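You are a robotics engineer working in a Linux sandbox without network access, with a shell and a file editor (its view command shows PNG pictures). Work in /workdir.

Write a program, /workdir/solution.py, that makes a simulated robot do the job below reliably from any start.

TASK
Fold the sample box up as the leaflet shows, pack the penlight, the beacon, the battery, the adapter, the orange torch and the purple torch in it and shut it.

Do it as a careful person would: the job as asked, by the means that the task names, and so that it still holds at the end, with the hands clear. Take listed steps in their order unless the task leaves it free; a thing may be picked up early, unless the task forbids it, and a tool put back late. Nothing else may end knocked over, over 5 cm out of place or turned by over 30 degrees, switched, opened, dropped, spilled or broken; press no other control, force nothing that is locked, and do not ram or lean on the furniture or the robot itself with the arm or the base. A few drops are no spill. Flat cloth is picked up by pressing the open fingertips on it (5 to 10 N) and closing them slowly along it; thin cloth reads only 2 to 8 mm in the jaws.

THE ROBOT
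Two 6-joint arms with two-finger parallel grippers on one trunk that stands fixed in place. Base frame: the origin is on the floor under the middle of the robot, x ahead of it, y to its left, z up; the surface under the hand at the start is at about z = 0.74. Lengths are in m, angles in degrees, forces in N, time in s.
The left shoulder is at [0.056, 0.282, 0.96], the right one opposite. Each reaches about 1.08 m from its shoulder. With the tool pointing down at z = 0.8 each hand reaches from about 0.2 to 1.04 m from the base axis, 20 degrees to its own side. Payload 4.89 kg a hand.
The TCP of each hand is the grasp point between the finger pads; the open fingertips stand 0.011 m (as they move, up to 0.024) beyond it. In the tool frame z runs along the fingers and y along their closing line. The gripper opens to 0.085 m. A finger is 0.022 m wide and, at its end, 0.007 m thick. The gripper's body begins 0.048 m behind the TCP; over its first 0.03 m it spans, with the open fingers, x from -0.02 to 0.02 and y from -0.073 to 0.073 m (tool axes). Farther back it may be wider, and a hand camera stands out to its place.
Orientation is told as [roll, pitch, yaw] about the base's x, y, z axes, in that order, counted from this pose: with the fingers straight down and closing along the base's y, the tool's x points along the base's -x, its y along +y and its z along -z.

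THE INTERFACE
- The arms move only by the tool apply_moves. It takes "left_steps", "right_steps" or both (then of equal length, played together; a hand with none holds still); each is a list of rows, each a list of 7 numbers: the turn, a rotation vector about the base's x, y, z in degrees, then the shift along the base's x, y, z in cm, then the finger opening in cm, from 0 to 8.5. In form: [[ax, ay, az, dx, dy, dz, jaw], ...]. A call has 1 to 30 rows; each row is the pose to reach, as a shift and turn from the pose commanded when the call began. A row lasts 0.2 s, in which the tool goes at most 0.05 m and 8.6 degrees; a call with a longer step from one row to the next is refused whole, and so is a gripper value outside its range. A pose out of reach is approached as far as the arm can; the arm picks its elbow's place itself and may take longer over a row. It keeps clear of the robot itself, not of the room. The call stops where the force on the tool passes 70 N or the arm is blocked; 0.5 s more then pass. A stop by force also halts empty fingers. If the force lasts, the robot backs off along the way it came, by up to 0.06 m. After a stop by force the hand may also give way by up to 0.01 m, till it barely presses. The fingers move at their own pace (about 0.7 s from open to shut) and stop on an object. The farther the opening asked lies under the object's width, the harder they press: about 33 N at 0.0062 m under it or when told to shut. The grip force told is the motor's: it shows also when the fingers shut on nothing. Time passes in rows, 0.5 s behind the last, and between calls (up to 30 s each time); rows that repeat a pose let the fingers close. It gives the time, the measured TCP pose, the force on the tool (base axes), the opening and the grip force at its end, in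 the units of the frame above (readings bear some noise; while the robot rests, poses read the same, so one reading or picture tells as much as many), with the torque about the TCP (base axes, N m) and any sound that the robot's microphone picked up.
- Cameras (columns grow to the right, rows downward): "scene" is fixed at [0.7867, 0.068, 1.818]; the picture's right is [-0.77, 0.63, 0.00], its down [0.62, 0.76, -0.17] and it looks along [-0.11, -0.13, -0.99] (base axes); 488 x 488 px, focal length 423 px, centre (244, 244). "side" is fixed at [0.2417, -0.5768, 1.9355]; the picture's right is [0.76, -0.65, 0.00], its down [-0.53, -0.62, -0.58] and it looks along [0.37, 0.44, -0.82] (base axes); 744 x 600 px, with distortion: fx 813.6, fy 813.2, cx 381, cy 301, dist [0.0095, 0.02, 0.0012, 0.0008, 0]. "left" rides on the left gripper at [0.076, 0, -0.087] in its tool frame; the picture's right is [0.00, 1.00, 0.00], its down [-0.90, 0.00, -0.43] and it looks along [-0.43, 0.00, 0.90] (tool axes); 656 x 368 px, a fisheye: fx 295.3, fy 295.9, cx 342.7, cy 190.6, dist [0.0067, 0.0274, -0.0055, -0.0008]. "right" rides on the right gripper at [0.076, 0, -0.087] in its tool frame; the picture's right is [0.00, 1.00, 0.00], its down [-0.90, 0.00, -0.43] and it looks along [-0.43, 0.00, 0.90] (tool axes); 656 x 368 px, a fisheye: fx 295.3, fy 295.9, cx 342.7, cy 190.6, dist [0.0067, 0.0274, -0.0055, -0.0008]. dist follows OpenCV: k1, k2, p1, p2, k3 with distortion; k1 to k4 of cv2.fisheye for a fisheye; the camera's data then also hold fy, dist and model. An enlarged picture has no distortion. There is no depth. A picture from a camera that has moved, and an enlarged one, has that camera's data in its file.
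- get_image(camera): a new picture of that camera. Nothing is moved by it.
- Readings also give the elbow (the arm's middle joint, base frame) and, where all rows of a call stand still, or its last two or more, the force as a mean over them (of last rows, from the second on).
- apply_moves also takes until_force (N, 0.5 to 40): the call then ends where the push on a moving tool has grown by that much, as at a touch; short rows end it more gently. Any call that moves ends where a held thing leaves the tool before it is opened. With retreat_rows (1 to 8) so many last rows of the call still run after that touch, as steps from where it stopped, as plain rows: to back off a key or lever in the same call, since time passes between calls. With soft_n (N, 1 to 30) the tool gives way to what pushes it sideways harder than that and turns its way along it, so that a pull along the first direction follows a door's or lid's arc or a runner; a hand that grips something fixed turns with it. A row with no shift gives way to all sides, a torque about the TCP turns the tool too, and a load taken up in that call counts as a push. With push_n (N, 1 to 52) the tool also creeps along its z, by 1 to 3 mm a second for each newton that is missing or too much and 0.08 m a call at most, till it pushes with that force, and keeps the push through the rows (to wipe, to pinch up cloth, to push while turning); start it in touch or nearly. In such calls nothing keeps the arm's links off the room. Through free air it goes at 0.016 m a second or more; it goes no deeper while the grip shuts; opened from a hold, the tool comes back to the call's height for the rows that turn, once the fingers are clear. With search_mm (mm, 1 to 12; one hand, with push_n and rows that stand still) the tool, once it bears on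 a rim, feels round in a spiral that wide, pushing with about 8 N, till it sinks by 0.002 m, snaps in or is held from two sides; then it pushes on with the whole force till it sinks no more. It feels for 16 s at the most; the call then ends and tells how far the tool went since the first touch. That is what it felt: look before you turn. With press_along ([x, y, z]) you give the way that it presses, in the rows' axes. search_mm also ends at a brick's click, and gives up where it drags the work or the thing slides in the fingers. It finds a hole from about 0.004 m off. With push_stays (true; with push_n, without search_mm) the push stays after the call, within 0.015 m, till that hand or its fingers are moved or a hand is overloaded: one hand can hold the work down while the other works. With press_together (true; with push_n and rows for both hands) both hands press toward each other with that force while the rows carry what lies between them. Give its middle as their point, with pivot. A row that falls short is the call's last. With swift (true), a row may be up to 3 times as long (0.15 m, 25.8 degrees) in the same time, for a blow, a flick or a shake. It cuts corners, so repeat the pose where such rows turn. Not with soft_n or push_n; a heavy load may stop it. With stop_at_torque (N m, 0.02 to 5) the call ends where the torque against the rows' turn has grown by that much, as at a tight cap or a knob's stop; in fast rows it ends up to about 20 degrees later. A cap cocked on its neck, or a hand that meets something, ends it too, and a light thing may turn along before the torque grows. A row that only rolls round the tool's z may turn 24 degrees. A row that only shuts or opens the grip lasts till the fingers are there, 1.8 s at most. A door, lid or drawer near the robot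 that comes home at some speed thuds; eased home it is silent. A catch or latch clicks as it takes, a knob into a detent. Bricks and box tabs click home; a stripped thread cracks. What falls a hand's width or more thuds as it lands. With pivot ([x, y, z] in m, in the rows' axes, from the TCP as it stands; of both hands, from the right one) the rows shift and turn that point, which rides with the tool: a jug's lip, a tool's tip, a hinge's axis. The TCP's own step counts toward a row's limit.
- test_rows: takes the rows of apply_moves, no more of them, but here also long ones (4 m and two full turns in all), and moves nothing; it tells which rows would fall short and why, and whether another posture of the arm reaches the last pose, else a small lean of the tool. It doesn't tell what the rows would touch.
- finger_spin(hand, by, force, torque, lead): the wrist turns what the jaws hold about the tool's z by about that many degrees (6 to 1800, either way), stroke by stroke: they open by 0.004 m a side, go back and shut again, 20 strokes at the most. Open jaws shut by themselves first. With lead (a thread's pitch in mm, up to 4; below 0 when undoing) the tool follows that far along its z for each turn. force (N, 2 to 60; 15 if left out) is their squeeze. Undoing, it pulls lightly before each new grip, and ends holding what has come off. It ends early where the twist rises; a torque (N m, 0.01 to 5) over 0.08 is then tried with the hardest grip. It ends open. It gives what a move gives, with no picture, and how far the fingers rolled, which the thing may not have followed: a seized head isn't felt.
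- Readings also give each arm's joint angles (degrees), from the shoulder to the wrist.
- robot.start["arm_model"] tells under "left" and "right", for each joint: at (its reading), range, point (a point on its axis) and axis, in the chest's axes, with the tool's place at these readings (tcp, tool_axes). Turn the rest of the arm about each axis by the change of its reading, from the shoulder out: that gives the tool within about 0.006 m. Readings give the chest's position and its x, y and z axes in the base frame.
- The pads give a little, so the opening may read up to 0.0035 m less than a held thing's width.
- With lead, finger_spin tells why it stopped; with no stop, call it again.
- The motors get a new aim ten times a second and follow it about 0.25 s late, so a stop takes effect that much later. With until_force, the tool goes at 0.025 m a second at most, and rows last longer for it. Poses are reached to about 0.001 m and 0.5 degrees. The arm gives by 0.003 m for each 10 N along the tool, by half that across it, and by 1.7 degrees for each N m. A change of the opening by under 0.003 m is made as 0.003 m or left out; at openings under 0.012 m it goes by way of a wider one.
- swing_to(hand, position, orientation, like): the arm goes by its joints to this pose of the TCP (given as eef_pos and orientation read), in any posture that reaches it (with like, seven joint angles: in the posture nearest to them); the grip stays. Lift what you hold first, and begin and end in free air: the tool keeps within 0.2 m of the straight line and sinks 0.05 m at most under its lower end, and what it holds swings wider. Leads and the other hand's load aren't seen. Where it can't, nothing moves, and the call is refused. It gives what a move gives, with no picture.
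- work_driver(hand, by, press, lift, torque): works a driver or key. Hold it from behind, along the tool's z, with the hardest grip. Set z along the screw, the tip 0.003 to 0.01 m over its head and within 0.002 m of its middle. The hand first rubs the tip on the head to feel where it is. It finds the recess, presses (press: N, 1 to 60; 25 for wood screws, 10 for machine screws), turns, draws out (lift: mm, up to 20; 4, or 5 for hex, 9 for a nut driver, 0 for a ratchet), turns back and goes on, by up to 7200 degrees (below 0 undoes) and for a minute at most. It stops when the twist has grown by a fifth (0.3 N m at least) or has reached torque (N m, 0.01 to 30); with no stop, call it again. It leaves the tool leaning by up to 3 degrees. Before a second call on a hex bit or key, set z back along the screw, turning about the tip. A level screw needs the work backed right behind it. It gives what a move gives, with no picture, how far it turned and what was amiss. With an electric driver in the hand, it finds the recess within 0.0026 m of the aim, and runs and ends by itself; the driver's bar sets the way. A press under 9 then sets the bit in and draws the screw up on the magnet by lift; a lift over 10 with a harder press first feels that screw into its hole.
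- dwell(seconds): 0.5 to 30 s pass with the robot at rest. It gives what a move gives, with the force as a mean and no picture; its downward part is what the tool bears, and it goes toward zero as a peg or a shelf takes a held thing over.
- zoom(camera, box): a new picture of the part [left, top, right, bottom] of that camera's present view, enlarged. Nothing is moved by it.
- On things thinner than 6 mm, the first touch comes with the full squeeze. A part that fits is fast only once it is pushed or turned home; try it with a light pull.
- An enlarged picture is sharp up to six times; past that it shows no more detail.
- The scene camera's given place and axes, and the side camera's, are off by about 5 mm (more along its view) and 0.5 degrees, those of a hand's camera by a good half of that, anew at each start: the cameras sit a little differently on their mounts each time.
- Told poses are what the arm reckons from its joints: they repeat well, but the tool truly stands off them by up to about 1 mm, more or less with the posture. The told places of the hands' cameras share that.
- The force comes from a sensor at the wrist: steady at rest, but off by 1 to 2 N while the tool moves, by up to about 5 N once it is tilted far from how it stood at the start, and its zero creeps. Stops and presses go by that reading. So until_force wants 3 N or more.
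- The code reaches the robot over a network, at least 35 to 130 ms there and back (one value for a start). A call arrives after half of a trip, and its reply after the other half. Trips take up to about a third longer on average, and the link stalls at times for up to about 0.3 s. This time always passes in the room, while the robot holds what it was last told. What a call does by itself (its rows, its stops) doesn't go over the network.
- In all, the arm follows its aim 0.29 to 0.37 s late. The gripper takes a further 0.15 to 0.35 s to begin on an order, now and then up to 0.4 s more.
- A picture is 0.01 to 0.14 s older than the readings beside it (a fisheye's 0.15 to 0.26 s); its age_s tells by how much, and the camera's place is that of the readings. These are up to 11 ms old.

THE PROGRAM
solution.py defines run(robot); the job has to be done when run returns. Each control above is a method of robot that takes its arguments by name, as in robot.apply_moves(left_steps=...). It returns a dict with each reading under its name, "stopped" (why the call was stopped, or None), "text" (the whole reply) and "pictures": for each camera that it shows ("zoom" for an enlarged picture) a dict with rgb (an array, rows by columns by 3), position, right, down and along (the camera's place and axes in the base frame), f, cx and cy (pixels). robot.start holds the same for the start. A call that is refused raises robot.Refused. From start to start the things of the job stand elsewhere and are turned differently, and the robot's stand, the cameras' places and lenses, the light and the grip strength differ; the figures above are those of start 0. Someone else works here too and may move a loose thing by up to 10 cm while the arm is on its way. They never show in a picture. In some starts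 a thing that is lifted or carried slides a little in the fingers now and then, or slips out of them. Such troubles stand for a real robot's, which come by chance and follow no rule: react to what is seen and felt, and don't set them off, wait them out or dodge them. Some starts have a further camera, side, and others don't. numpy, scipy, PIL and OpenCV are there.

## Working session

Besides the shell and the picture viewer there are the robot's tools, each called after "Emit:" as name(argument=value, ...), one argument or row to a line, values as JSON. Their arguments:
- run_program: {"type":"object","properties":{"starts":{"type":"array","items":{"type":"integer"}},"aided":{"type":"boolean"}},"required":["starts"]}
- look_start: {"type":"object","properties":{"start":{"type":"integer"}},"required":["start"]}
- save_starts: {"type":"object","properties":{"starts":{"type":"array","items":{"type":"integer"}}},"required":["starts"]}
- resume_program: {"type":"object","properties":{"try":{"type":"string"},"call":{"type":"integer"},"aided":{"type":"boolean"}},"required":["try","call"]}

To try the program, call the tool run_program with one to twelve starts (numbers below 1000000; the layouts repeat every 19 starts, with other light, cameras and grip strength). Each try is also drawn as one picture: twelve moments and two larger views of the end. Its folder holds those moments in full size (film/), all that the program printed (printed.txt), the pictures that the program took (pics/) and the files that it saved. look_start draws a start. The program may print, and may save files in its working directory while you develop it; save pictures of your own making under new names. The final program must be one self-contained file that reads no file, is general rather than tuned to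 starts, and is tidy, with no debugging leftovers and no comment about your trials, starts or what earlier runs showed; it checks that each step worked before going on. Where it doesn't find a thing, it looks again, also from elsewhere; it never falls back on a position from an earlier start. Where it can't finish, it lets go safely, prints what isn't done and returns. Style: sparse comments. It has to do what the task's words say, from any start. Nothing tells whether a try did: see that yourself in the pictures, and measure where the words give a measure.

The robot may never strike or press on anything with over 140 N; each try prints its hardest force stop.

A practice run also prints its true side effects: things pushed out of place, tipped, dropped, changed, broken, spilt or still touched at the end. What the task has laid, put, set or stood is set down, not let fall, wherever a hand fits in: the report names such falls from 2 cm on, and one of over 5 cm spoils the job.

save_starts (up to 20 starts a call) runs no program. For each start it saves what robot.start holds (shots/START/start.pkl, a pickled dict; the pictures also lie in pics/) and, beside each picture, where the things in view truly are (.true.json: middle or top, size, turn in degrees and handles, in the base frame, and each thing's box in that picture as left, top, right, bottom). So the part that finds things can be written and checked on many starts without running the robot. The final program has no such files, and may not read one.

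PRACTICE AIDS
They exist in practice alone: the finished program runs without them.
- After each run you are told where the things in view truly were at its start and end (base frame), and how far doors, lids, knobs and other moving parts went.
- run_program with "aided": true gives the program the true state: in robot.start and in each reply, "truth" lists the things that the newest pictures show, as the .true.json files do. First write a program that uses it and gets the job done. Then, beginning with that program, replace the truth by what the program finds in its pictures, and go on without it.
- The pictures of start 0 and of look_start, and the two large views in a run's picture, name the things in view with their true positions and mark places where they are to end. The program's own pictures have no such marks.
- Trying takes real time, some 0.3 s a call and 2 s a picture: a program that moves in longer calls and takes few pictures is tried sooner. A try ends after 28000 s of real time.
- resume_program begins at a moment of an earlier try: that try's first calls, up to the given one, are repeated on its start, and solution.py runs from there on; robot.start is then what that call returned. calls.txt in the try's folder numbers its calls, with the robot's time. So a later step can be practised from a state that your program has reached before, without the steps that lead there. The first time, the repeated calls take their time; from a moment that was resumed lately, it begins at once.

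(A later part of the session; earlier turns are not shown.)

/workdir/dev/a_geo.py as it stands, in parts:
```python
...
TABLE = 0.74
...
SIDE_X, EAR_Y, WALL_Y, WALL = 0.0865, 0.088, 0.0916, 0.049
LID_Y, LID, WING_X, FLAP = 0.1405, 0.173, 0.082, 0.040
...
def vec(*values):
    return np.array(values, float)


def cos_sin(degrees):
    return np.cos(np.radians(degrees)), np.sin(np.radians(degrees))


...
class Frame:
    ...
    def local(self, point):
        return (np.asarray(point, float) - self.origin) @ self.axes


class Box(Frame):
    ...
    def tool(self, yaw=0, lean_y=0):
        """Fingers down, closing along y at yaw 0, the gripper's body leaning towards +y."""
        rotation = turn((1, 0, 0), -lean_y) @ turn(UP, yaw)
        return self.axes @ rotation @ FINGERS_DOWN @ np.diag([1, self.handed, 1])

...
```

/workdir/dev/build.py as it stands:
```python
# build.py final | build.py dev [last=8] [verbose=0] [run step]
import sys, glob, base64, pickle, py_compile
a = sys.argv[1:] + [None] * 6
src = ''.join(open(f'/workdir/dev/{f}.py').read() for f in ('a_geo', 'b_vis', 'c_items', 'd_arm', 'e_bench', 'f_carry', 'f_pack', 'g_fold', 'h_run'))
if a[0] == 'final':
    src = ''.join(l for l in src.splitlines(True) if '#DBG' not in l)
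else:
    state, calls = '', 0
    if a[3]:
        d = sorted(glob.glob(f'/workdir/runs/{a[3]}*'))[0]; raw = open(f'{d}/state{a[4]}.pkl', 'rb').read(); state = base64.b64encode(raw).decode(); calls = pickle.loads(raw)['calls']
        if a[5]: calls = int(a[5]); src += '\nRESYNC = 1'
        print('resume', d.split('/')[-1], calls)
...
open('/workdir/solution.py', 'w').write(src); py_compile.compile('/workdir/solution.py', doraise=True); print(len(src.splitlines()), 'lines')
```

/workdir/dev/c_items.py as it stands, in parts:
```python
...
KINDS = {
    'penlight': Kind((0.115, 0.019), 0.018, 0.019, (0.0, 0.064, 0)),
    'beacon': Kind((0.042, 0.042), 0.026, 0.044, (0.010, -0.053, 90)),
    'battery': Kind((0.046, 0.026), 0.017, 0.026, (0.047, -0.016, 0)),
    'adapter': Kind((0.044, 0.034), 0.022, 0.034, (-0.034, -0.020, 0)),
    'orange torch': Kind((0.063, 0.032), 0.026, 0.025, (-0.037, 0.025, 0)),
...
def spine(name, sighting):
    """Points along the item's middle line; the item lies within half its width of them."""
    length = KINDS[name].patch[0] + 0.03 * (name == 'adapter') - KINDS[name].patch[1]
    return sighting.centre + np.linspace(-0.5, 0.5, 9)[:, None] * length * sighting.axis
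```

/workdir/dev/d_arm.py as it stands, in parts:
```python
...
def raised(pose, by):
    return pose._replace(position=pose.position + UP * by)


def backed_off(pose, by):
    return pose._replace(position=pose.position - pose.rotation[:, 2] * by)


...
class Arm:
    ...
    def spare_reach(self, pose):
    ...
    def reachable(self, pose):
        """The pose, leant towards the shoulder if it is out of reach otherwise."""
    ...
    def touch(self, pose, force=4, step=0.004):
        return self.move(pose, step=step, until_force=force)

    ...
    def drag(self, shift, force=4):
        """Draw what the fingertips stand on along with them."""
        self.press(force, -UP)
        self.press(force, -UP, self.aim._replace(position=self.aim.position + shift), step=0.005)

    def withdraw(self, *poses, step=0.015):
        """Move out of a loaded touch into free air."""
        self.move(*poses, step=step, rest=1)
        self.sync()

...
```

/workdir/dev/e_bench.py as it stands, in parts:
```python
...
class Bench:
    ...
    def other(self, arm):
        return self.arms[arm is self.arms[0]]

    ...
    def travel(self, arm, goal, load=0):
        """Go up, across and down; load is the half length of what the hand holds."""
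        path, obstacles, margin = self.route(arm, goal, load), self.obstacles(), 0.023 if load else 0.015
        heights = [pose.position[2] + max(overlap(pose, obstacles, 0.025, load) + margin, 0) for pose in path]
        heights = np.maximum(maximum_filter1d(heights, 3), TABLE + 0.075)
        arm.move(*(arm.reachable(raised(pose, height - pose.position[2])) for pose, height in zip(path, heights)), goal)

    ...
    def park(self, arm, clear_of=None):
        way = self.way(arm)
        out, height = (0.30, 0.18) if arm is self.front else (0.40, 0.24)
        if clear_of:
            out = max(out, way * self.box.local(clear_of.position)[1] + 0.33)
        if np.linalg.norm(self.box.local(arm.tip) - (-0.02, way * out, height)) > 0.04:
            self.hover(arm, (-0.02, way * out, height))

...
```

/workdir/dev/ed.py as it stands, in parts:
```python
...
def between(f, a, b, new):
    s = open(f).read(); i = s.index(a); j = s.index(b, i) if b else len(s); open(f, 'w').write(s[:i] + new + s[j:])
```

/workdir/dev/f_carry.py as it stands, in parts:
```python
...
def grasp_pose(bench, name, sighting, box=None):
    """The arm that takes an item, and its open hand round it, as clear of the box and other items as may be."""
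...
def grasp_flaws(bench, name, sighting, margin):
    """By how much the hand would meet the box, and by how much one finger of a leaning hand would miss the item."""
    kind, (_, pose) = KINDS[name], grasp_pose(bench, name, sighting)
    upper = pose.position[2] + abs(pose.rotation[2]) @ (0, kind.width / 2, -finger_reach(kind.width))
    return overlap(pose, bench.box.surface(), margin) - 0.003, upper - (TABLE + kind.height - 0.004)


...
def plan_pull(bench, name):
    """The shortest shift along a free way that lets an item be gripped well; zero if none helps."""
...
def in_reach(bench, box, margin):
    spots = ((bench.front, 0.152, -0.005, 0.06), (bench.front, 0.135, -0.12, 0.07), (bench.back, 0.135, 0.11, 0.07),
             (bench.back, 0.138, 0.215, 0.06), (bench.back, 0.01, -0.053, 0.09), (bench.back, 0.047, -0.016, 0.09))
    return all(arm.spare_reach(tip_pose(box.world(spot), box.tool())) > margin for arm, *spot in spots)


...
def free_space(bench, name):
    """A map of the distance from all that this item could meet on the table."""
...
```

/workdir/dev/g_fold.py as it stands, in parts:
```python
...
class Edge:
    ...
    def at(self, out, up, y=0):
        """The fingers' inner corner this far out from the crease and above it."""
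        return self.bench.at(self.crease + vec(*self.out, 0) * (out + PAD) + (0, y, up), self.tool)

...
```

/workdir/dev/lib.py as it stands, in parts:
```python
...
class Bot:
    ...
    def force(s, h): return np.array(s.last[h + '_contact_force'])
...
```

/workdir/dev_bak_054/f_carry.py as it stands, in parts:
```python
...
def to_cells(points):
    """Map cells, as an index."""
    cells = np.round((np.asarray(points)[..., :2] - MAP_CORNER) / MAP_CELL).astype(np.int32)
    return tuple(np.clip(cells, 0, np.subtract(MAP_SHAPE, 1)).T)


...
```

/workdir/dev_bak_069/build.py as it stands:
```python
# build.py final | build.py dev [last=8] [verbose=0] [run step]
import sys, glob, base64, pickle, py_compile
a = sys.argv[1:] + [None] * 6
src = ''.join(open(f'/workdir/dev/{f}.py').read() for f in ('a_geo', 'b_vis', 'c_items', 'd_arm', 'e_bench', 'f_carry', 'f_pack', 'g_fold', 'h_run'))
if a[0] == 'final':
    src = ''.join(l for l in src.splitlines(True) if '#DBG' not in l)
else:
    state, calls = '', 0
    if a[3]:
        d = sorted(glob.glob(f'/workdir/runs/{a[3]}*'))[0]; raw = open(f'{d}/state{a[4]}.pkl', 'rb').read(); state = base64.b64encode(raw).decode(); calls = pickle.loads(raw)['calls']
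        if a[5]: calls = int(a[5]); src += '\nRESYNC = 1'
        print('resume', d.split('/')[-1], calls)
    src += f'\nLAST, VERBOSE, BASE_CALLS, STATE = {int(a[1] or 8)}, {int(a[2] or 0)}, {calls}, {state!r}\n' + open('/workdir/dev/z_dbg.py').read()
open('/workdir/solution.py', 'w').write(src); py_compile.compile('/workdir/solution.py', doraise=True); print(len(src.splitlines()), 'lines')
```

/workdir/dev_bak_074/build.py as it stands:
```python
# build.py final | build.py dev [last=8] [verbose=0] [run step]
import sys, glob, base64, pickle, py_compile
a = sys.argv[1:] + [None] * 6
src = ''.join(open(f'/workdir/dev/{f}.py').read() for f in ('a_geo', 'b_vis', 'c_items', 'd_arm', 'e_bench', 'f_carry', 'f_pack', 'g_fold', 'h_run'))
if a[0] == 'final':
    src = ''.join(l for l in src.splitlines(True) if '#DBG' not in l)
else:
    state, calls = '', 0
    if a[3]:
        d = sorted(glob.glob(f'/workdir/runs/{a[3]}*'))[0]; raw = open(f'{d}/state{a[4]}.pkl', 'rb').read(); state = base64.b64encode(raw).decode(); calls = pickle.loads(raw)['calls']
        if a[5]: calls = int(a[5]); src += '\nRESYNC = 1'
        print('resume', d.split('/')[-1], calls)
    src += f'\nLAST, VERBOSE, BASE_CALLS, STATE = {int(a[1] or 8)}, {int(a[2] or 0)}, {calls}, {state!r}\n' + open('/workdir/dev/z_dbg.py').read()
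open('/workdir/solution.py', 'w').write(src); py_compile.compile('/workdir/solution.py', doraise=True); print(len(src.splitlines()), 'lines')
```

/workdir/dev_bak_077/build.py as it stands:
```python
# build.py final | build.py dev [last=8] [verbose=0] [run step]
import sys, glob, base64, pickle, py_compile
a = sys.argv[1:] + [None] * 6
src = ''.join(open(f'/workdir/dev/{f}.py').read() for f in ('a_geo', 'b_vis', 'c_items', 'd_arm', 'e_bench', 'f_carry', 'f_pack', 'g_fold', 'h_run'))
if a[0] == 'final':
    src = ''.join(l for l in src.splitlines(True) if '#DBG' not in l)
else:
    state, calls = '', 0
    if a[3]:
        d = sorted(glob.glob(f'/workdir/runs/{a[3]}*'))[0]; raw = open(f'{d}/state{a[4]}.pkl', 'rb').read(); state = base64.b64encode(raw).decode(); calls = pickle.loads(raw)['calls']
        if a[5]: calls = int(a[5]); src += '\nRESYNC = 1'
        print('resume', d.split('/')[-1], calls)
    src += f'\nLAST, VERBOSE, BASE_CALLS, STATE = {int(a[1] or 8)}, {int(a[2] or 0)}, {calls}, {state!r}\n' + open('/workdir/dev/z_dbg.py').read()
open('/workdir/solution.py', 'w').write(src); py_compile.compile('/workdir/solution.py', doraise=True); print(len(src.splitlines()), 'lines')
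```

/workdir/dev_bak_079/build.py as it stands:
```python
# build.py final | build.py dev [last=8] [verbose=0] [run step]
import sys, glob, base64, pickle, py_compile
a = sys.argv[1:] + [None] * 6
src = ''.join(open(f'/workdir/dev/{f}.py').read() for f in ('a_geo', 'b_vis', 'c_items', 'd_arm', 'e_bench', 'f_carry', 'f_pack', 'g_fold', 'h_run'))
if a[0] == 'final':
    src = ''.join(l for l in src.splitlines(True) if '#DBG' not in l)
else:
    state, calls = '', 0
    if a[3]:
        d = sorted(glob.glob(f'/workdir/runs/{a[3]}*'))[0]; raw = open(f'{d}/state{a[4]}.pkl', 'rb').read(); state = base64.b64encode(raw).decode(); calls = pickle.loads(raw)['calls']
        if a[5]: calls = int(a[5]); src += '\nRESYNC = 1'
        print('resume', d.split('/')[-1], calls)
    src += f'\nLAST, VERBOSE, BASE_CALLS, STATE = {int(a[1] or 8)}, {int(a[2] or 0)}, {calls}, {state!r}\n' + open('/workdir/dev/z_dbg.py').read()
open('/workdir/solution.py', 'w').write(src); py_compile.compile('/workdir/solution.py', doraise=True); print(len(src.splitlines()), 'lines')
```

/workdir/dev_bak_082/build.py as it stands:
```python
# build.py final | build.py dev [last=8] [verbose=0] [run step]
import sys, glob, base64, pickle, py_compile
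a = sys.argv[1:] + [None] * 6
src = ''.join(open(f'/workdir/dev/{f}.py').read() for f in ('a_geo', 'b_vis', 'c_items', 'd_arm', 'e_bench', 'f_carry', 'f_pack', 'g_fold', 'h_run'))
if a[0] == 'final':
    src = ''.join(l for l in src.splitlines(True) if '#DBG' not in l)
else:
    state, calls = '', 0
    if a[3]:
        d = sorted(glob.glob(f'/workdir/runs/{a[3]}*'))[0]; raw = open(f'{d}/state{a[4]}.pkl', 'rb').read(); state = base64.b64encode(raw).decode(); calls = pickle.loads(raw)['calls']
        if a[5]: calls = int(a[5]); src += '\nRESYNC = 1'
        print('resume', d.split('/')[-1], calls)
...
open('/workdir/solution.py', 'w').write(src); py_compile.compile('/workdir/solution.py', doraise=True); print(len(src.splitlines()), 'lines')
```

```bash
cd /workdir/dev; ls /workdir/runs | grep 082; grep -n "battery" /workdir/runs/082_start86/log.txt | head -30; python3 build.py dev 9 1 082_start86 9 404
```

```text
082_start70
082_start71
082_start72
082_start73
082_start74
082_start75
082_start76
082_start80
082_start81
082_start84
082_start86
082_start88
73:[353 736s] found battery [909.6 335.8] err [ 1.6 -0.2] size [49.1 28.3] slant 0.35 doubt 0.0
74:[356 745s] picked battery left w26.4
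80:[404 828s] found battery [891.7 102.4] err [ 2.7 -5.6] size [45.6 28. ] slant 0.36 doubt 0.4
85:[421 865s] slot PULLED battery [925.  243.6]
86:[424 870s] found battery [923.4 244.8] err [ 2.4 -5.2] size [46.5 28. ] slant 0.33 doubt 0.0
87:[427 875s] picked battery left w26.4
resume 082_start86 404
1739 lines
```

```bash
cd /workdir/dev; cat z_dbg.py; cat build.py; cat b.sh
```

```text
# ---------------- development hooks ----------------
import base64, pickle, time, traceback
np.set_printoptions(precision=1, suppress=True, linewidth=220)
class _R:
    def __init__(s, r): s._r, s.calls, s.T, s.fresh, s.t = r, BASE_CALLS, {}, set(), 0; s._note(r.start)
    def _note(s, r):
        s.t = r.get('time', s.t)
        if 'left_contact_force' in r: s.last = r
        if r.get('truth'): s.fresh = set()
        for t in r.get('truth') or []:
            n = t['name'].replace('sample box ', '')
            if n == 'torch' and n in s.fresh and s.T[n]['centre'] != t['centre']: n = 'torch2'
            s.T[n] = t; s.fresh.add(n)
    def __getattr__(s, n):
        f = getattr(s._r, n)
        if n in ('start', 'Refused'): return f
        def g(**k):
            s.calls += 1; r = f(**k); s._note(r)
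            st = r.get('stopped')
            if st and 'as was asked' not in st: P('STOP', st[:150], *[_B[0].box.local(r[h + '_eef_pos']) * 1e3 for h in HANDS if h in st and _B[0].box])
            for l in r.get('text', '').split('\n'):
                if 'heard' in l or 'short' in l: P(l[:150])
            return r
        return g
_B = [None, 0, ('side',)]
FINE = (10,)
def P(*a, lvl=0):
    line = f'[{_B[0].robot.calls} {_B[0].robot.t:.0f}s] ' + ' '.join(map(str, a))
    with open('log.txt', 'a') as f: f.write(line + '\n')
def _short(n): return ''.join(w[0] for w in n.split()) if ' ' in n else n
def _true_folds(b):
    r = b.robot; near, far = ('left', 'right')[::b.box.handed]
    m = lambda n: n.replace(near, 'near').replace(far, 'far').replace('lid wing', 'wing').replace('lid flap', 'flap').replace('wall top', 'top').replace(' wall', '')
    return {m(n): r.T[n]['now'] for n in r.fresh if 'now' in r.T[n]}
def _wrap(owner, name, after):
    f = owner[name] if isinstance(owner, dict) else getattr(owner, name)
    def g(*a, **k):
        out = f(*a, **k); after(out, *a, **k); return out
    owner.__setitem__(name, g) if isinstance(owner, dict) else setattr(owner, name, g)
def _located(out, b, *a, **k):
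    r = b.robot; t = _true_folds(b); e = ''
    if 'sample box' in r.fresh: e = f"err {(b.box.pose[:2] - r.T['sample box']['centre'][:2]) @ b.box.axes[:2, :2] * 1e3}"
    P('locate', b.box.pose * (1e3, 1e3, 1), e, 'm%d c%d' % fit_box.info[:2], *[f"{_short(n)}={b.box.folds.get(n, 0):.0f}/{t.get(n, np.nan):.0f}" for n in PANELS if b.box.folds.get(n, 0) not in (0, 90) or abs(t.get(n, b.box.folds.get(n, 0)) - b.box.folds.get(n, 0)) > 2])
_wrap(Bench, 'locate', _located)
_wrap(globals(), 'fit_box', lambda out, *a, **k: setattr(fit_box, 'info', fit_box.info) or (out is None and P('nofit', *fit_box.info[:3])))
def _moved(out, arm, rows, **how):
    b = _B[0]
    o = np.array(b.robot.last[b.other(arm).side + '_contact_force'])
    if b.box is not None and (VERBOSE or np.linalg.norm(arm.force) > 12 and 'push_n' not in how):
        P('  mv', arm.side[0], len(rows), 'tip', b.box.local(arm.tip) * 1e3, 'f', arm.force @ b.box.axes, 'j%.0f' % (arm.opening * 1e3), *how, *(['o', o @ b.box.axes] if np.linalg.norm(o) > 8 else []), lvl=1)
_wrap(Arm, 'send', _moved)
_send = Arm.send
def _fine(arm, rows, **how):
    b = _B[0]
    if VERBOSE < 2 or how or _B[1] not in FINE or np.linalg.norm(rows[0].position - rows[min(1, len(rows) - 1)].position) > 0.0085: return _send(arm, rows, **how)
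    for i in range(0, len(rows), 4):
        st = _send(arm, rows[i:i + 4])
        b.robot.get_image(camera='scene'); t = _true_folds(b)
        P('     ', *[f'{_short(n)}={v:.0f}' for n, v in sorted(t.items()) if abs(v) > 1], 'y=%.0f' % (1e3 * b.box.local(b.robot.T['sample box']['centre'])[1]))
        if st: return st
Arm.send = _fine
_together = move_together
def move_together(a, ra, c, rc):
    b = _B[0]; n = 2 if VERBOSE > 1 else 30
    for i in range(0, len(ra), n):
        _together(a, ra[i:i + n], c, rc[i:i + n]); _moved(None, a, ra); _moved(None, c, rc)
        if VERBOSE > 1:
            b.robot.get_image(camera='scene'); t = _true_folds(b); P('     ', *[f'{_short(n)}={v:.0f}' for n, v in sorted(t.items()) if abs(v) > 1], 'y=%.0f' % (1e3 * b.box.local(b.robot.T['sample box']['centre'])[1]))
_wrap(Edge, 'peel', lambda out, e, *a: P('peel edge %.1f end %.1f/%.0f' % (out * 1e3, (e.polar()[0] - e.length) * 1e3, e.polar()[1])))
def _found(out, b, name):
    r = b.robot; ts = [r.T[n] for n in r.fresh if n.rstrip('2') == name.split()[-1]]
    e = min(((out.centre - t['centre'][:2]) * 1e3 for t in ts), key=np.linalg.norm) if ts else ''
    P('found', name, out.centre * 1e3, 'err', e, 'size', measure_patch.sizes[out.slant] * 1e3, 'slant %.2f doubt %.1f' % (out.slant, out.doubt * 1e3))
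_wrap(globals(), 'find_item', _found)
_wrap(globals(), 'pick_up', lambda out, b, n, **k: P('picked', n, out[0].side, 'w%.1f' % (out[0].opening * 1e3)))
_wrap(globals(), 'set_down', lambda out, arm, pose, *a, **k: P('set', 'it', out, 'dz %.1f' % ((arm.position[2] - pose.position[2] - .06) * 1e3), 'w%.1f' % (arm.opening * 1e3)))
_wrap(globals(), 'relocate', lambda out, b, n, *a: out and P('relocated', n, b.items[n].centre * 1e3))
_wrap(globals(), 'free_place', lambda out, b, n, sh: out is None and P('NO PLACE', n))
_wrap(globals(), 'slide_blank', lambda out, b, s: P('slid', s * 1e3))
def _survey(out, b, arm):
    r = b.robot; n = r.calls
    cv2.imwrite(f'floor{n:03d}.png', out[1].astype(np.uint8) * 255)
    P('survey', ''.join(k[0] if k[0] in 'ao' else k[:2] for k in KINDS if k in out[0]), *[f"{n[:3]}{np.round(b.box.local(r.T[n]['centre']) * 1e3).astype(int)}" for n in sorted(r.fresh) if n.rstrip('2') in ('penlight', 'beacon', 'battery', 'adapter', 'torch') and max(abs(b.box.local(r.T[n]['centre'])[:2])) < 0.1 and _new(n, r.T[n]['centre'])])
_seen = {}
def _new(n, c):
    n = n.rstrip('2'); old = _seen.setdefault(n, []); new = all(np.linalg.norm(np.subtract(c, o)) > 0.004 for o in old); old.append(c); return new
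_wrap(globals(), 'survey_box', _survey)
_wrap(globals(), 'drag_home', lambda out, b, arm, c, s: P('slot DRAG', c * 1e3, np.multiply(s[:2], 1e3)))
_wrap(globals(), 'survey_box', lambda out, b, arm: len(out[0]) == 6 and P('extents', *[f"{n[:3]}{np.r_[v.mean(0) - KINDS[n].slot[:2], abs(v[:, 0]).max(), v[:, 1].min()] * 1e3}" for n, v in out[0].items() if len(v)]))
_wrap(globals(), 'choose_slot', lambda out, n, *a: (max(abs(np.subtract(out, KINDS[n].slot))) > 0.003) and P('slot', n, np.multiply(out, (1e3, 1e3, 1))))
def _save(b, i):
    st = dict(i=i, calls=b.robot.calls, box=(tuple(b.box.pose), b.box.folds) if b.box else None, items={k: tuple(v) for k, v in b.items.items()}, bare=np.packbits(b.bare), leaflet=b.leaflet and tuple(b.leaflet.pose),
              arms=[(tuple(a.aim), a.camera.table, a.camera.mount) for a in b.arms])
    pickle.dump(st, open(f'state{i}.pkl', 'wb'))
def _load(b):
    st = pickle.loads(base64.b64decode(STATE)); b.box = Box(*st['box'][0], st['box'][1]); b.items = {k: Sighting(*v) for k, v in st['items'].items()}
    b.bare = np.unpackbits(st['bare'])[:b.bare.size].reshape(MAP_SHAPE) > 0
    b.leaflet = Leaflet(*st['leaflet']) if st.get('leaflet') else search_leaflet(b.bare, b.box)
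    for a, (aim, table, mount) in zip(b.arms, st['arms']): a.aim = Pose(*aim) if 'RESYNC' not in globals() else a.aim._replace(jaw=0); a.camera.table = table; a.camera.mount = mount
    return st['i']
def _traced(step):
    def g(b):
        try: step(b)
        except Exception as error:
            P('FAILED', repr(error) if not isinstance(error, Failed) else error, [f'{f.name}:{f.lineno}' for f in traceback.extract_tb(error.__traceback__)][1:]); raise
    return g
def run(robot):
    robot = _R(robot); b = _B[0] = Bench(robot); first = _load(b) if STATE else 0
    for i, (title, step, creases) in enumerate(STEPS[:LAST + 1]):
        if i < first: continue
        _save(b, i); P('==', '%x' % i, title); _B[1] = i
        if 'RESYNC' in globals() and i == first:
            if i == 10: b.expect({name: 90 for name in PANELS if name != 'base'}); b.review(('lid', 'back'), or_else=SPRUNG_OPEN)
            else: b.review(creases, or_else=b.box.rocked())
        if not carry_out(b, _traced(step), creases): print('FAILED', title); return
        if i == 0: _located(None, b); P('mounts', [np.r_[a.camera.mount[:3] * 1e3, np.degrees(a.camera.mount[3:])] for a in b.arms], 'missing', [k for k in KINDS if k not in b.items])
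    _save(b, LAST + 1); P('done'); print('done')
_wrap(globals(), 'pull_clear', lambda out, b, n, **k: P('slot PULLED', out, n, b.items[n].centre * 1e3))
# build.py final | build.py dev [last=8] [verbose=0] [run step]
import sys, glob, base64, pickle, py_compile
a = sys.argv[1:] + [None] * 6
src = ''.join(open(f'/workdir/dev/{f}.py').read() for f in ('a_geo', 'b_vis', 'c_items', 'd_arm', 'e_bench', 'f_carry', 'f_pack', 'g_fold', 'h_run'))
if a[0] == 'final':
    src = ''.join(l for l in src.splitlines(True) if '#DBG' not in l)
else:
    state, calls = '', 0
    if a[3]:
        d = sorted(glob.glob(f'/workdir/runs/{a[3]}*'))[0]; raw = open(f'{d}/state{a[4]}.pkl', 'rb').read(); state = base64.b64encode(raw).decode(); calls = pickle.loads(raw)['calls']
        if a[5]: calls = int(a[5]); src += '\nRESYNC = 1'
        print('resume', d.split('/')[-1], calls)
    src += f'\nLAST, VERBOSE, BASE_CALLS, STATE = {int(a[1] or 10)}, {int(a[2] or 0)}, {calls}, {state!r}\n' + open('/workdir/dev/z_dbg.py').read()
open('/workdir/solution.py', 'w').write(src); py_compile.compile('/workdir/solution.py', doraise=True); print(len(src.splitlines()), 'lines')
python3 br.py $1 | sed -E 's/ns9[3-6] fs9[3-6] //; s/ns8[7-9] nfe(8[6-9]|9[01]) fs(8[89]|90) ffe8[3-9] nbe9[2-7] fbe9[2-7] //; s/flap4[45] nw9[0-4] fw9[0-4] //; s/back2[5-7] back3[7-9] //; s/S[0-9] //g; s/(pen|bea|bat|ada|tor)\[[^]]*\] //g'
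```

Emit:
resume_program(
  try="082_start86",
  call=404,
  aided=true,
)

```text
start 86: the program ran to its end; ended at 1077 s after 161 calls; force stops 0; side effects: none; picture: runs/084_start86/film.png
truly, at the start (base frame, m): sample box middle [0.75, -0.064, 0.741], turned -11.0 degrees; penlight middle [0.787, 0.436, 0.749], turned 111.0 degrees; sample box inside top [0.75, -0.063, 0.743], turned -11.0 degrees; beacon middle [0.677, 0.442, 0.753], turned -161.0 degrees; battery middle [0.908, 0.336, 0.748], turned 71.0 degrees; adapter middle [0.953, 0.0, 0.751], turned -143.0 degrees; torch middle [0.6, -0.267, 0.751], turned -11.0 degrees; torch middle [0.71, -0.289, 0.751], turned -16.0 degrees; sample box left lid wing middle [0.693, 0.181, 0.741], turned to 0.0 degrees (shut 90.0, open 0.0); sample box left front ear middle [0.619, -0.159, 0.741], turned to -0.0 degrees (shut 90.0, open 0.0); sample box lid flap middle [0.812, 0.264, 0.741], turned to 0.0 degrees (shut 90.0, open 0.0); sample box lid middle [0.792, 0.159, 0.741], turned to 0.0 degrees (shut 90.0, open 0.0); sample box left back ear middle [0.662, 0.07, 0.741], turned to 0.0 degrees (shut 90.0, open 0.0); sample box inner wall middle [0.718, -0.233, 0.741], turned to 0.0 degrees (shut 90.0, open 0.0); sample box wall top middle [0.723, -0.206, 0.741], turned to -0.0 degrees (shut 90.0, open 0.0); sample box front wall middle [0.728, -0.179, 0.741], turned to -0.0 degrees (shut 90.0, open 0.0)
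truly, at the end (base frame, m): sample box middle [0.724, -0.046, 0.741], turned -11.0 degrees; penlight middle [0.734, 0.019, 0.752], turned 170.0 degrees; sample box inside top [0.724, -0.044, 0.743], turned -11.0 degrees; beacon middle [0.726, -0.097, 0.756], turned 97.0 degrees; battery middle [0.761, -0.071, 0.751], turned 168.0 degrees; adapter middle [0.673, -0.057, 0.754], turned 167.0 degrees; torch middle [0.689, -0.013, 0.754], turned -9.0 degrees; torch middle [0.763, -0.028, 0.754], turned -8.0 degrees; sample box right side middle [0.809, -0.062, 0.766], turned to 89.9 degrees (shut 90.0, open 0.0); sample box right back ear middle [0.799, 0.027, 0.766], turned to 95.1 degrees (shut 90.0, open 0.0); sample box lid flap middle [0.777, 0.223, 0.893], turned to 43.7 degrees (shut 90.0, open 0.0); sample box wall top middle [0.707, -0.132, 0.791], turned to 87.8 degrees (shut 90.0, open 0.0); sample box right lid wing middle [0.841, 0.127, 0.84], turned to 91.7 degrees (shut 90.0, open 0.0); sample box right front ear middle [0.763, -0.143, 0.766], turned to 89.6 degrees (shut 90.0, open 0.0); sample box inner wall middle [0.707, -0.129, 0.767], turned to 91.4 degrees (shut 90.0, open 0.0); sample box back wall middle [0.745, 0.064, 0.756], turned to 37.5 degrees (shut 90.0, open 0.0)
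truly, parts that move: sample box left lid wing turns from 90 (shut) to 0 (open) degrees: 0 at the start, 0 to 157.1 on the way, 93.8 at the end; sample box left front ear turns from 90 (shut) to 0 (open) degrees: -0 at the start, -76 to 143.9 on the way, 89.6 at the end; sample box lid flap turns from 90 (shut) to 0 (open) degrees: 0 at the start, 0 to 88.7 on the way, 43.7 at the end; sample box lid turns from 90 (shut) to 0 (open) degrees: 0 at the start, -1.2 to 10.5 on the way, -1.2 at the end; sample box left back ear turns from 90 (shut) to 0 (open) degrees: 0 at the start, -76 to 156.7 on the way, 92.6 at the end; sample box inner wall turns from 90 (shut) to 0 (open) degrees: 0 at the start, 0 to 106.3 on the way, 91.4 at the end; sample box wall top turns from 90 (shut) to 0 (open) degrees: -0 at the start, -0.4 to 97.5 on the way, 87.8 at the end; sample box front wall turns from 90 (shut) to 0 (open) degrees: -0 at the start, -0.1 to 90.5 on the way, 89.4 at the end
Trouble: the left arm stopped: it fell short
done
```

```bash
cd /workdir/runs/084_start86; cut -c1-220 log.txt | head -90
```

```text
[404 828s] == 9 packing
[405 830s]   mv l 10 tip [-20.3 400.1 240.7] f [ 0.5 -0.4 -0.2] j0
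[409 832s] locate [725.3 -46.1 -11.4] err [1.2 0.2] m544 c0 top=90/88 back=37/nan lid=-0/-1 flap=43/44 nbe=96/nan nw=98/94 fbe=95/nan fw=94/92
[410 836s]   mv r 10 tip [ 12.9 -29.8 159. ] f [-0.2  0.5 -0.3] j0
[412 837s] locate [725.8 -46.3 -11. ] err [1.8 0.1] m184 c0 top=90/88 back=38/nan lid=-2/nan flap=43/44 nbe=96/nan nw=98/nan fbe=95/nan fw=92/nan
[413 838s]   mv r 5 tip [ 80.5  20.2 159.3] f [-0.4  0.3 -1. ] j0
[415 840s] locate [725.3 -45.4 -11.3] err [1.2 0.9] m129 c2 top=90/88 back=36/38 lid=-1/nan flap=43/44 nbe=96/nan nw=98/nan fbe=97/95 fw=91/92
[415 840s] survey pebe bea[ 11 -50  16] pen[-4 64 12]
[416 843s]   mv r 12 tip [ -20.  -300.2  179.2] f [ 0.1  0.8 -0.5] j0
[417 847s]   mv l 12 tip [103.3 408.7 129.5] f [-0.2  0.8 -0.2] j50
[420 851s]   mv l 13 tip [-249.5  404.7  290.1] f [-0.4 -0.2  0.1] j85
[423 856s]   mv l 9 tip [-20.1 400.7 240.3] f [-0.8  0.5 -0.5] j0
[424 858s]   mv r 6 tip [ -91.4 -380.5  288.4] f [ 0.3  0.8 -0.5] j85
[427 862s]   mv r 6 tip [ -19.3 -300.3  179.1] f [0.3 0.8 0.1] j0
[428 865s]   mv l 12 tip [-190.7  111.1  289.1] f [ 0.3 -0.  -0.2] j85
[431 871s]   mv l 12 tip [-20.  400.4 239.9] f [-0.3  0.   0.2] j0
[432 873s]   mv r 10 tip [-150.7  -85.7  288.8] f [-0.   0.5 -0.2] j85
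[435 878s]   mv r 10 tip [ -19.  -300.2  179.3] f [-0.1  0.2 -0.4] j0
[436 880s]   mv l 4 tip [-73.  439.9 289.3] f [-0.3  0.   0.1] j85
[439 884s]   mv l 4 tip [-20.  400.3 240.7] f [-0.6 -0.   0.5] j0
[440 886s]   mv r 6 tip [  84.6 -345.2  288.9] f [-0.6  0.4 -0.8] j85
[443 890s]   mv r 6 tip [ -19.9 -300.4  179.2] f [-0.   0.6  0.1] j0
[444 892s]   mv l 10 tip [-14.2 145.8 289.6] f [-0.6 -0.1 -0.1] j85
[447 898s]   mv l 10 tip [-20.3 400.4 240. ] f [-0.  -1.3  0.1] j0
[448 900s]   mv r 10 tip [ 25.3 -50.7 288.4] f [ 0.   0.3 -0.9] j85
[451 905s]   mv r 10 tip [ -19.4 -300.3  178.7] f [ 0.1  0.4 -0.6] j0
[452 909s]   mv l 10 tip [131.5 181.5 129.5] f [ 0.1 -0.8  0.1] j50
[454 910s] found battery [892.  102.3] err [ 3.  -5.7] size [45.6 28.3] slant 0.36 doubt 0.4
[455 914s]   mv l 12 tip [133.8 339.  138.9] f [ 0.6 -0.2 -2.6] j0
[456 921s]   mv l 30 tip [133.4 237.5  75.6] f [ 1.1  1.1 -2.2] j0 until_force
[457 925s]   mv l 20 tip [133.9 170.   32.8] f [ 0.7  1.1 -1.7] j0 until_force
[458 927s]   mv l 7 tip [133.9 170.2  23.3] f [ 0.3  0.7 -1.1] j0 until_force
[459 929s]   mv l 5 tip [134.  169.9  23.2] f [-0.1  0.3  2.7] j0 push_n press_along
[460 931s] left hand out of reach, approached as far as the arm can: row 10 (row 10: joint 3 at its end (1 is at the shoulder); short by 0.001 m and 0.0 degrees)
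[460 931s]   mv l 14 tip [180.2 179.3  23.1] f [1.3 0.4 3.2] j0 push_n press_along
[461 932s] left hand out of reach, approached as far as the arm can: row 2 (row 2: joint 3 at its end (1 is at the shoulder); short by 0.008 m and 0.0 degrees)
[461 932s]   mv l 10 tip [179.1 198.1  32.5] f [ 1.  -0.5 -1.8] j0
[461 932s] FAILED the left arm stopped: it fell short ['pack:1197', 'put_in_box:1145', 'g:1659', 'pick_up:876', 'g:1659', 'pull_clear:980', 'withdraw:585', 'move:562']
[463 935s]   mv l 6 tip [178.7 257.4  70.6] f [ 0.6  0.1 -1.9] j0
[465 938s]   mv r 6 tip [ -19.4 -300.6  249.5] f [-0.9  0.4 -1.3] j0
[466 941s]   mv l 10 tip [-20.5 399.9 240.2] f [-0.6 -0.3  0. ] j0
[467 942s]   mv r 4 tip [ -20.  -299.   180.2] f [-0.5  0.6 -0.4] j0
[471 944s] locate [725.2 -46.  -11.4] err [1.1 0.2] m552 c0 top=90/88 back=37/nan lid=-0/-1 flap=43/44 nbe=96/nan nw=100/94 fbe=97/nan fw=94/92
[472 948s]   mv r 10 tip [ 11.4 -29.2 160.3] f [-0.6  0.6 -0.8] j0
[474 949s] locate [726.1 -46.1 -10.9] err [2.1 0.3] m194 c1 top=90/88 back=35/nan lid=1/nan flap=43/44 nbe=96/nan nw=100/nan fbe=97/nan fw=91/nan
[475 951s]   mv r 5 tip [ 79.7  20.8 159.6] f [-0.6  0.8 -1. ] j0
[477 952s] locate [725.2 -45.6 -11.3] err [1.1 0.7] m136 c2 top=90/88 back=35/38 lid=-0/nan flap=43/44 nbe=96/nan nw=100/nan fbe=98/95 fw=91/92
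[477 952s] survey pebe
[478 955s]   mv r 12 tip [ -20.5 -299.4  180.4] f [-0.   1.1 -0.5] j0
[479 959s]   mv l 11 tip [206.5 190.2 129.6] f [-0.9 -0.1 -0.5] j50
[481 960s] found battery [939.7 103.2] err [ 3.7 -5.8] size [45.7 28.1] slant 0.37 doubt 0.3
[482 962s]   mv l 6 tip [181.9 187.3  36.8] f [-0.9  0.2  0.2] j50
[483 964s]   mv l 8 tip [181.7 187.3   7. ] f [ 0.  -0.5  0.8] j50 until_force
[484 966s]   mv l 2 tip [181.8 187.3   5.3] f [ 0.2 -0.4  0.9] j26
[484 966s] picked battery left w26.4
[485 967s]   mv r 4 tip [ -20.4 -346.4  180.2] f [-0.2  0.7 -0.5] j0
[486 970s]   mv l 11 tip [ 47.5 -17.2  88.4] f [ 0.9 -0.3  0.2] j26
[490 972s] locate [725.1 -46.  -11.2] err [1.1 0.2] m240 c1 top=90/88 back=38/nan lid=-0/nan flap=43/nan nbe=96/nan nw=100/nan fbe=99/95 fw=93/nan
[491 974s]   mv l 4 tip [ 47.7 -16.6  38.5] f [-0.3 -1.1  0. ] j26
[492 976s]   mv l 8 tip [ 47.7 -16.8   9.2] f [-0.5  0.2  0.8] j26 until_force
[493 978s]   mv l 2 tip [ 47.7 -16.8   9.9] f [0.1 0.1 0.9] j35
[494 979s]   mv l 4 tip [ 47.2 -16.7  70.2] f [0.1 0.3 0. ] j35
[494 979s] set it True dz 1.7 w35.2
[495 981s]   mv r 4 tip [ -20.8 -299.1  179.9] f [-0.6  0.4 -0.8] j0
[496 983s]   mv l 6 tip [ 12.5 -29.8 160.3] f [0.1 0.  0.2] j0
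[498 984s] locate [725.6 -46.6 -11.2] err [ 1.7 -0.3] m179 c2 top=90/88 back=36/nan lid=-0/nan flap=43/nan nbe=96/nan nw=101/nan fbe=99/95 fw=91/nan
[499 986s]   mv l 5 tip [ 79.9  19.7 159.8] f [-0.   0.1  0.2] j0
[501 987s] locate [725.2 -46.  -11.6] err [1.2 0.3] m138 c3 top=90/88 back=36/38 lid=-0/nan flap=43/nan nbe=96/nan nw=101/nan fbe=99/95 fw=92/92
[501 987s] survey pebeba bat[ 40 -16  11]
[502 990s]   mv l 14 tip [-19.6 406.3 240.2] f [-0.4 -0.8 -0.2] j0
[503 995s]   mv r 15 tip [178.4  79.4 130.3] f [-0.8  1.5 -0.3] j58
[505 996s] found adapter [909.7  -6.4] err [9.7 7.6] size [44. 34.] slant 0.42 doubt 0.0
[506 998s]   mv r 5 tip [174.8  78.3  38.5] f [-0.2  0.8  0. ] j58
[507 1000s]   mv r 8 tip [174.3  77.7   7.7] f [-0.8  1.4  0.2] j58 until_force
[508 1002s]   mv r 2 tip [174.5  77.9   5.1] f [-0.7  0.9  0.2] j34
[508 1002s] picked adapter right w33.9
[509 1004s]   mv r 10 tip [-33.6 -20.6  88.5] f [-0.   1.2 -1. ] j34
[513 1007s] locate [725.5 -45.7 -11.3] err [1.4 0.6] m523 c0 top=90/88 back=38/nan lid=-2/nan flap=44/nan nbe=96/93 nw=103/nan fbe=99/nan fw=93/nan
[514 1008s]   mv r 4 tip [-32.9 -20.3  38.3] f [-0.6  0.6 -0.4] j34
[515 1011s]   mv r 8 tip [-33.  -20.6  10.1] f [-0.7  1.7  0.3] j34 until_force
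[516 1012s]   mv r 2 tip [-33.  -20.6  10.8] f [-0.7  0.9 -0.8] j43
[517 1014s]   mv r 4 tip [-32.9 -20.5  70.9] f [-0.9  0.9 -1.3] j43
[517 1014s] set it True dz 2.3 w42.9
[518 1016s]   mv r 6 tip [ 11.4 -30.1 159.4] f [-1.2  0.7 -0.9] j0
[520 1016s] locate [726.  -46.  -10.9] err [2.  0.4] m189 c2 top=90/88 back=36/nan lid=1/nan flap=44/44 nbe=96/nan nw=103/nan fbe=100/nan fw=91/nan
[521 1018s]   mv r 5 tip [ 79.3  19.9 159.5] f [-0.5  0.9 -1.1] j0
[523 1019s] locate [725.1 -45.5 -11.3] err [1.  0.8] m135 c3 top=90/88 back=36/38 lid=-0/nan flap=44/44 nbe=96/nan nw=103/nan fbe=100/95 fw=91/92
[523 1019s] survey pebebaa ada[-49 -21  14]
[524 1023s]   mv r 11 tip [ -76.8 -240.8  128.9] f [ 0.1  0.7 -0.4] j49
[526 1024s] found orange torch [ 604.9 -266.8] err [4.9 0.2] size [67.5 30.7] slant 0.35 doubt 1.3
```

```bash
cd /workdir/dev; cat ed.py; grep -n "def plan_pull" -A42 f_carry.py
```

```text
def sub(f, a, b):
    s = open(f).read(); assert s.count(a) == 1, (f, a, s.count(a)); open(f, 'w').write(s.replace(a, b))
def between(f, a, b, new):
    s = open(f).read(); i = s.index(a); j = s.index(b, i) if b else len(s); open(f, 'w').write(s[:i] + new + s[j:])
165:def plan_pull(bench, name):
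166-    """The shortest shift along a free way that lets an item be gripped well; zero if none helps."""
167-    now, space = bench.items[name], free_space(bench, name)
168-
169-    def clearance(shift):
170-        return min(space[to_cells(spine(name, now) + shift * share)].min() for share in (0.25, 0.5, 0.75, 1))
171-
172-    def cost(shift):
173-        flaws = grasp_flaws(bench, name, now._replace(centre=now.centre + shift), 0.03)
174-        return max(*flaws, -0.004) + 0.01 * np.linalg.norm(shift)
175-
176-    needed = min(clearance(0), KINDS[name].patch[1] / 2 + 0.006)
177-    shifts = [far * vec(*cos_sin(bearing)) for far in (0, 0.04, 0.07, 0.1, 0.13) for bearing in range(0, 360, 20)]
178-    return min((shift for shift in shifts if clearance(shift) >= needed), key=cost)
179-
180-
181-def pull_clear(bench, name, at_box):
182-    """Drag an item to where it can be gripped, under the shut fingertips of a leaning hand."""
183-    now, shift = bench.items[name], plan_pull(bench, name)
184-    if not shift.any():
185-        return False
186-    x, y, _ = bench.box.local((*now.centre, TABLE))
187-    arm, lean = grasp_pose(bench, name, now)[0], 0
188-    if at_box and y > LID_Y:
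189-        arm, lean, y = bench.back, 58, y - 0.008
190-    elif at_box:
191-        arm, lean, y = bench.front, -25, y + 0.008
192-        x = np.copysign(max(abs(x), 0.106), x) if y > -WALL_Y else x
193-    top = arm.reachable(bench.at((x, y, KINDS[name].height + 0.016), bench.box.tool(lean_y=lean)))
194-    bench.park(bench.other(arm), top)
195-    bench.travel(arm, backed_off(top, 0.2 if at_box else 0.03))
196-    start = arm.aim
197-    blocked, unloaded = arm.touch(top, 8), arm.force[2]
198-    if not blocked and arm.touch(raised(top, -0.024)):
199-        arm.drag((*shift, 0), max(1, unloaded + 4))
200-        bench.items[name] = now._replace(centre=now.centre + shift)
201-    arm.withdraw(backed_off(arm.aim, 0.03), start, step=0.025)
202-    return True
203-
204-
205-def in_reach(bench, box, margin):
206-    spots = ((bench.front, 0.152, -0.005, 0.06), (bench.front, 0.135, -0.12, 0.07), (bench.back, 0.135, 0.11, 0.07),
207-             (bench.back, 0.138, 0.215, 0.06), (bench.back, 0.01, -0.053, 0.09), (bench.back, 0.047, -0.016, 0.09))
```

```bash
cd /workdir/dev; cat > /tmp/p.py <<'EOF'
from ed import *
between('f_carry.py', 'def plan_pull(', 'def in_reach(', '''def plan_pull(bench, name, arm, hand):
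    """The shortest shift along a free way, within this hand's reach, that lets an item be gripped well; else zero."""
    now, space = bench.items[name], free_space(bench, name)

    def clearance(shift):
        return min(space[to_cells(spine(name, now) + shift * share)].min() for share in (0.25, 0.5, 0.75, 1))

    def reach(shift):
        return arm.spare_reach(hand._replace(position=hand.position + (*shift, 0)))

    def cost(shift):
        flaws = grasp_flaws(bench, name, now._replace(centre=now.centre + shift), 0.03)
        return max(*flaws, -0.004) + 0.01 * np.linalg.norm(shift)

    shifts = [far * vec(*cos_sin(bearing)) for far in (0, 0.04, 0.07, 0.1, 0.13) for bearing in range(0, 360, 20)]
    room, spare = min(clearance(shifts[0]), KINDS[name].patch[1] / 2 + 0.006), min(reach(shifts[0]), 0.02)
    return min((shift for shift in shifts if clearance(shift) >= room and reach(shift) >= spare), key=cost)


def pull_clear(bench, name, at_box):
    """Drag an item to where it can be gripped, under the shut fingertips of a leaning hand."""
    now = bench.items[name]
    x, y, _ = bench.box.local((*now.centre, TABLE))
    arm, lean = grasp_pose(bench, name, now)[0], 0
    if at_box and y > LID_Y:
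        arm, lean, y = bench.back, 58, y - 0.008
    elif at_box:
        arm, lean, y = bench.front, -25, y + 0.008
        x = np.copysign(max(abs(x), 0.106), x) if y > -WALL_Y else x
    top = arm.reachable(bench.at((x, y, KINDS[name].height + 0.016), bench.box.tool(lean_y=lean)))
    shift = plan_pull(bench, name, arm, top)
    if not shift.any():
        return False
    bench.park(bench.other(arm), top)
    bench.travel(arm, arm.reachable(backed_off(top, 0.2 if at_box else 0.03)))
    start = arm.aim
    blocked, unloaded = arm.touch(top, 8), arm.force[2]
    if not blocked and arm.touch(raised(top, -0.024)):
        arm.drag((*shift, 0), max(1, unloaded + 4))
        bench.items[name] = now._replace(centre=now.centre + shift)
    arm.withdraw(arm.reachable(backed_off(arm.aim, 0.03)), start, step=0.025)
    return True


''')
EOF
PYTHONPATH=. python3 /tmp/p.py; python3 build.py dev 9 1 082_start86 9 404
```

```text
resume 082_start86 404
1743 lines
```

Emit:
resume_program(
  try="082_start86",
  call=404,
  aided=true,
)

```text
start 86: the program ran to its end; ended at 1255 s after 263 calls; force stops 0; side effects: none; picture: runs/085_start86/film.png
truly, at the start (base frame, m): sample box middle [0.75, -0.064, 0.741], turned -11.0 degrees; penlight middle [0.787, 0.436, 0.749], turned 111.0 degrees; sample box inside top [0.75, -0.063, 0.743], turned -11.0 degrees; beacon middle [0.677, 0.442, 0.753], turned -161.0 degrees; battery middle [0.908, 0.336, 0.748], turned 71.0 degrees; adapter middle [0.953, 0.0, 0.751], turned -143.0 degrees; torch middle [0.6, -0.267, 0.751], turned -11.0 degrees; torch middle [0.71, -0.289, 0.751], turned -16.0 degrees; sample box left lid wing middle [0.693, 0.181, 0.741], turned to 0.0 degrees (shut 90.0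, open 0.0); sample box left front ear middle [0.619, -0.159, 0.741], turned to -0.0 degrees (shut 90.0, open 0.0); sample box lid flap middle [0.812, 0.264, 0.741], turned to 0.0 degrees (shut 90.0, open 0.0); sample box lid middle [0.792, 0.159, 0.741], turned to 0.0 degrees (shut 90.0, open 0.0); sample box left back ear middle [0.662, 0.07, 0.741], turned to 0.0 degrees (shut 90.0, open 0.0); sample box inner wall middle [0.718, -0.233, 0.741], turned to 0.0 degrees (shut 90.0, open 0.0); sample box wall top middle [0.723, -0.206, 0.741], turned to -0.0 degrees (shut 90.0, open 0.0); sample box front wall middle [0.728, -0.179, 0.741], turned to -0.0 degrees (shut 90.0, open 0.0)
truly, at the end (base frame, m): sample box middle [0.724, -0.046, 0.741], turned -11.0 degrees; penlight middle [0.733, 0.018, 0.752], turned 169.0 degrees; sample box inside top [0.724, -0.044, 0.743], turned -11.0 degrees; beacon middle [0.726, -0.097, 0.756], turned 98.0 degrees; battery middle [0.761, -0.07, 0.751], turned 167.0 degrees; adapter middle [0.674, -0.057, 0.754], turned 167.0 degrees; torch middle [0.69, -0.013, 0.754], turned -10.0 degrees; torch middle [0.762, -0.027, 0.754], turned -9.0 degrees; sample box right side middle [0.809, -0.062, 0.766], turned to 89.9 degrees (shut 90.0, open 0.0); sample box lid flap middle [0.777, 0.223, 0.893], turned to 43.7 degrees (shut 90.0, open 0.0); sample box right back ear middle [0.798, 0.027, 0.766], turned to 95.1 degrees (shut 90.0, open 0.0); sample box wall top middle [0.707, -0.132, 0.791], turned to 87.8 degrees (shut 90.0, open 0.0); sample box right lid wing middle [0.841, 0.127, 0.84], turned to 91.7 degrees (shut 90.0, open 0.0); sample box inner wall middle [0.707, -0.129, 0.767], turned to 91.4 degrees (shut 90.0, open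 0.0); sample box back wall middle [0.745, 0.064, 0.756], turned to 37.4 degrees (shut 90.0, open 0.0); sample box front wall middle [0.706, -0.136, 0.766], turned to 89.4 degrees (shut 90.0, open 0.0)
truly, parts that move: sample box left lid wing turns from 90 (shut) to 0 (open) degrees: 0 at the start, 0 to 93.8 on the way, 93.8 at the end; sample box left front ear turns from 90 (shut) to 0 (open) degrees: -0 at the start, -0 to 89.6 on the way, 89.6 at the end; sample box lid flap turns from 90 (shut) to 0 (open) degrees: 0 at the start, 0 to 43.8 on the way, 43.7 at the end; sample box lid turns from 90 (shut) to 0 (open) degrees: 0 at the start, -1.2 to 0 on the way, -1.2 at the end; sample box left back ear turns from 90 (shut) to 0 (open) degrees: 0 at the start, 0 to 92.6 on the way, 92.6 at the end; sample box inner wall turns from 90 (shut) to 0 (open) degrees: 0 at the start, 0 to 91.4 on the way, 91.4 at the end; sample box wall top turns from 90 (shut) to 0 (open) degrees: -0 at the start, -0 to 87.8 on the way, 87.8 at the end; sample box front wall turns from 90 (shut) to 0 (open) degrees: -0 at the start, -0 to 89.4 on the way, 89.4 at the end
Trouble: the adapter could not be picked up
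done
```

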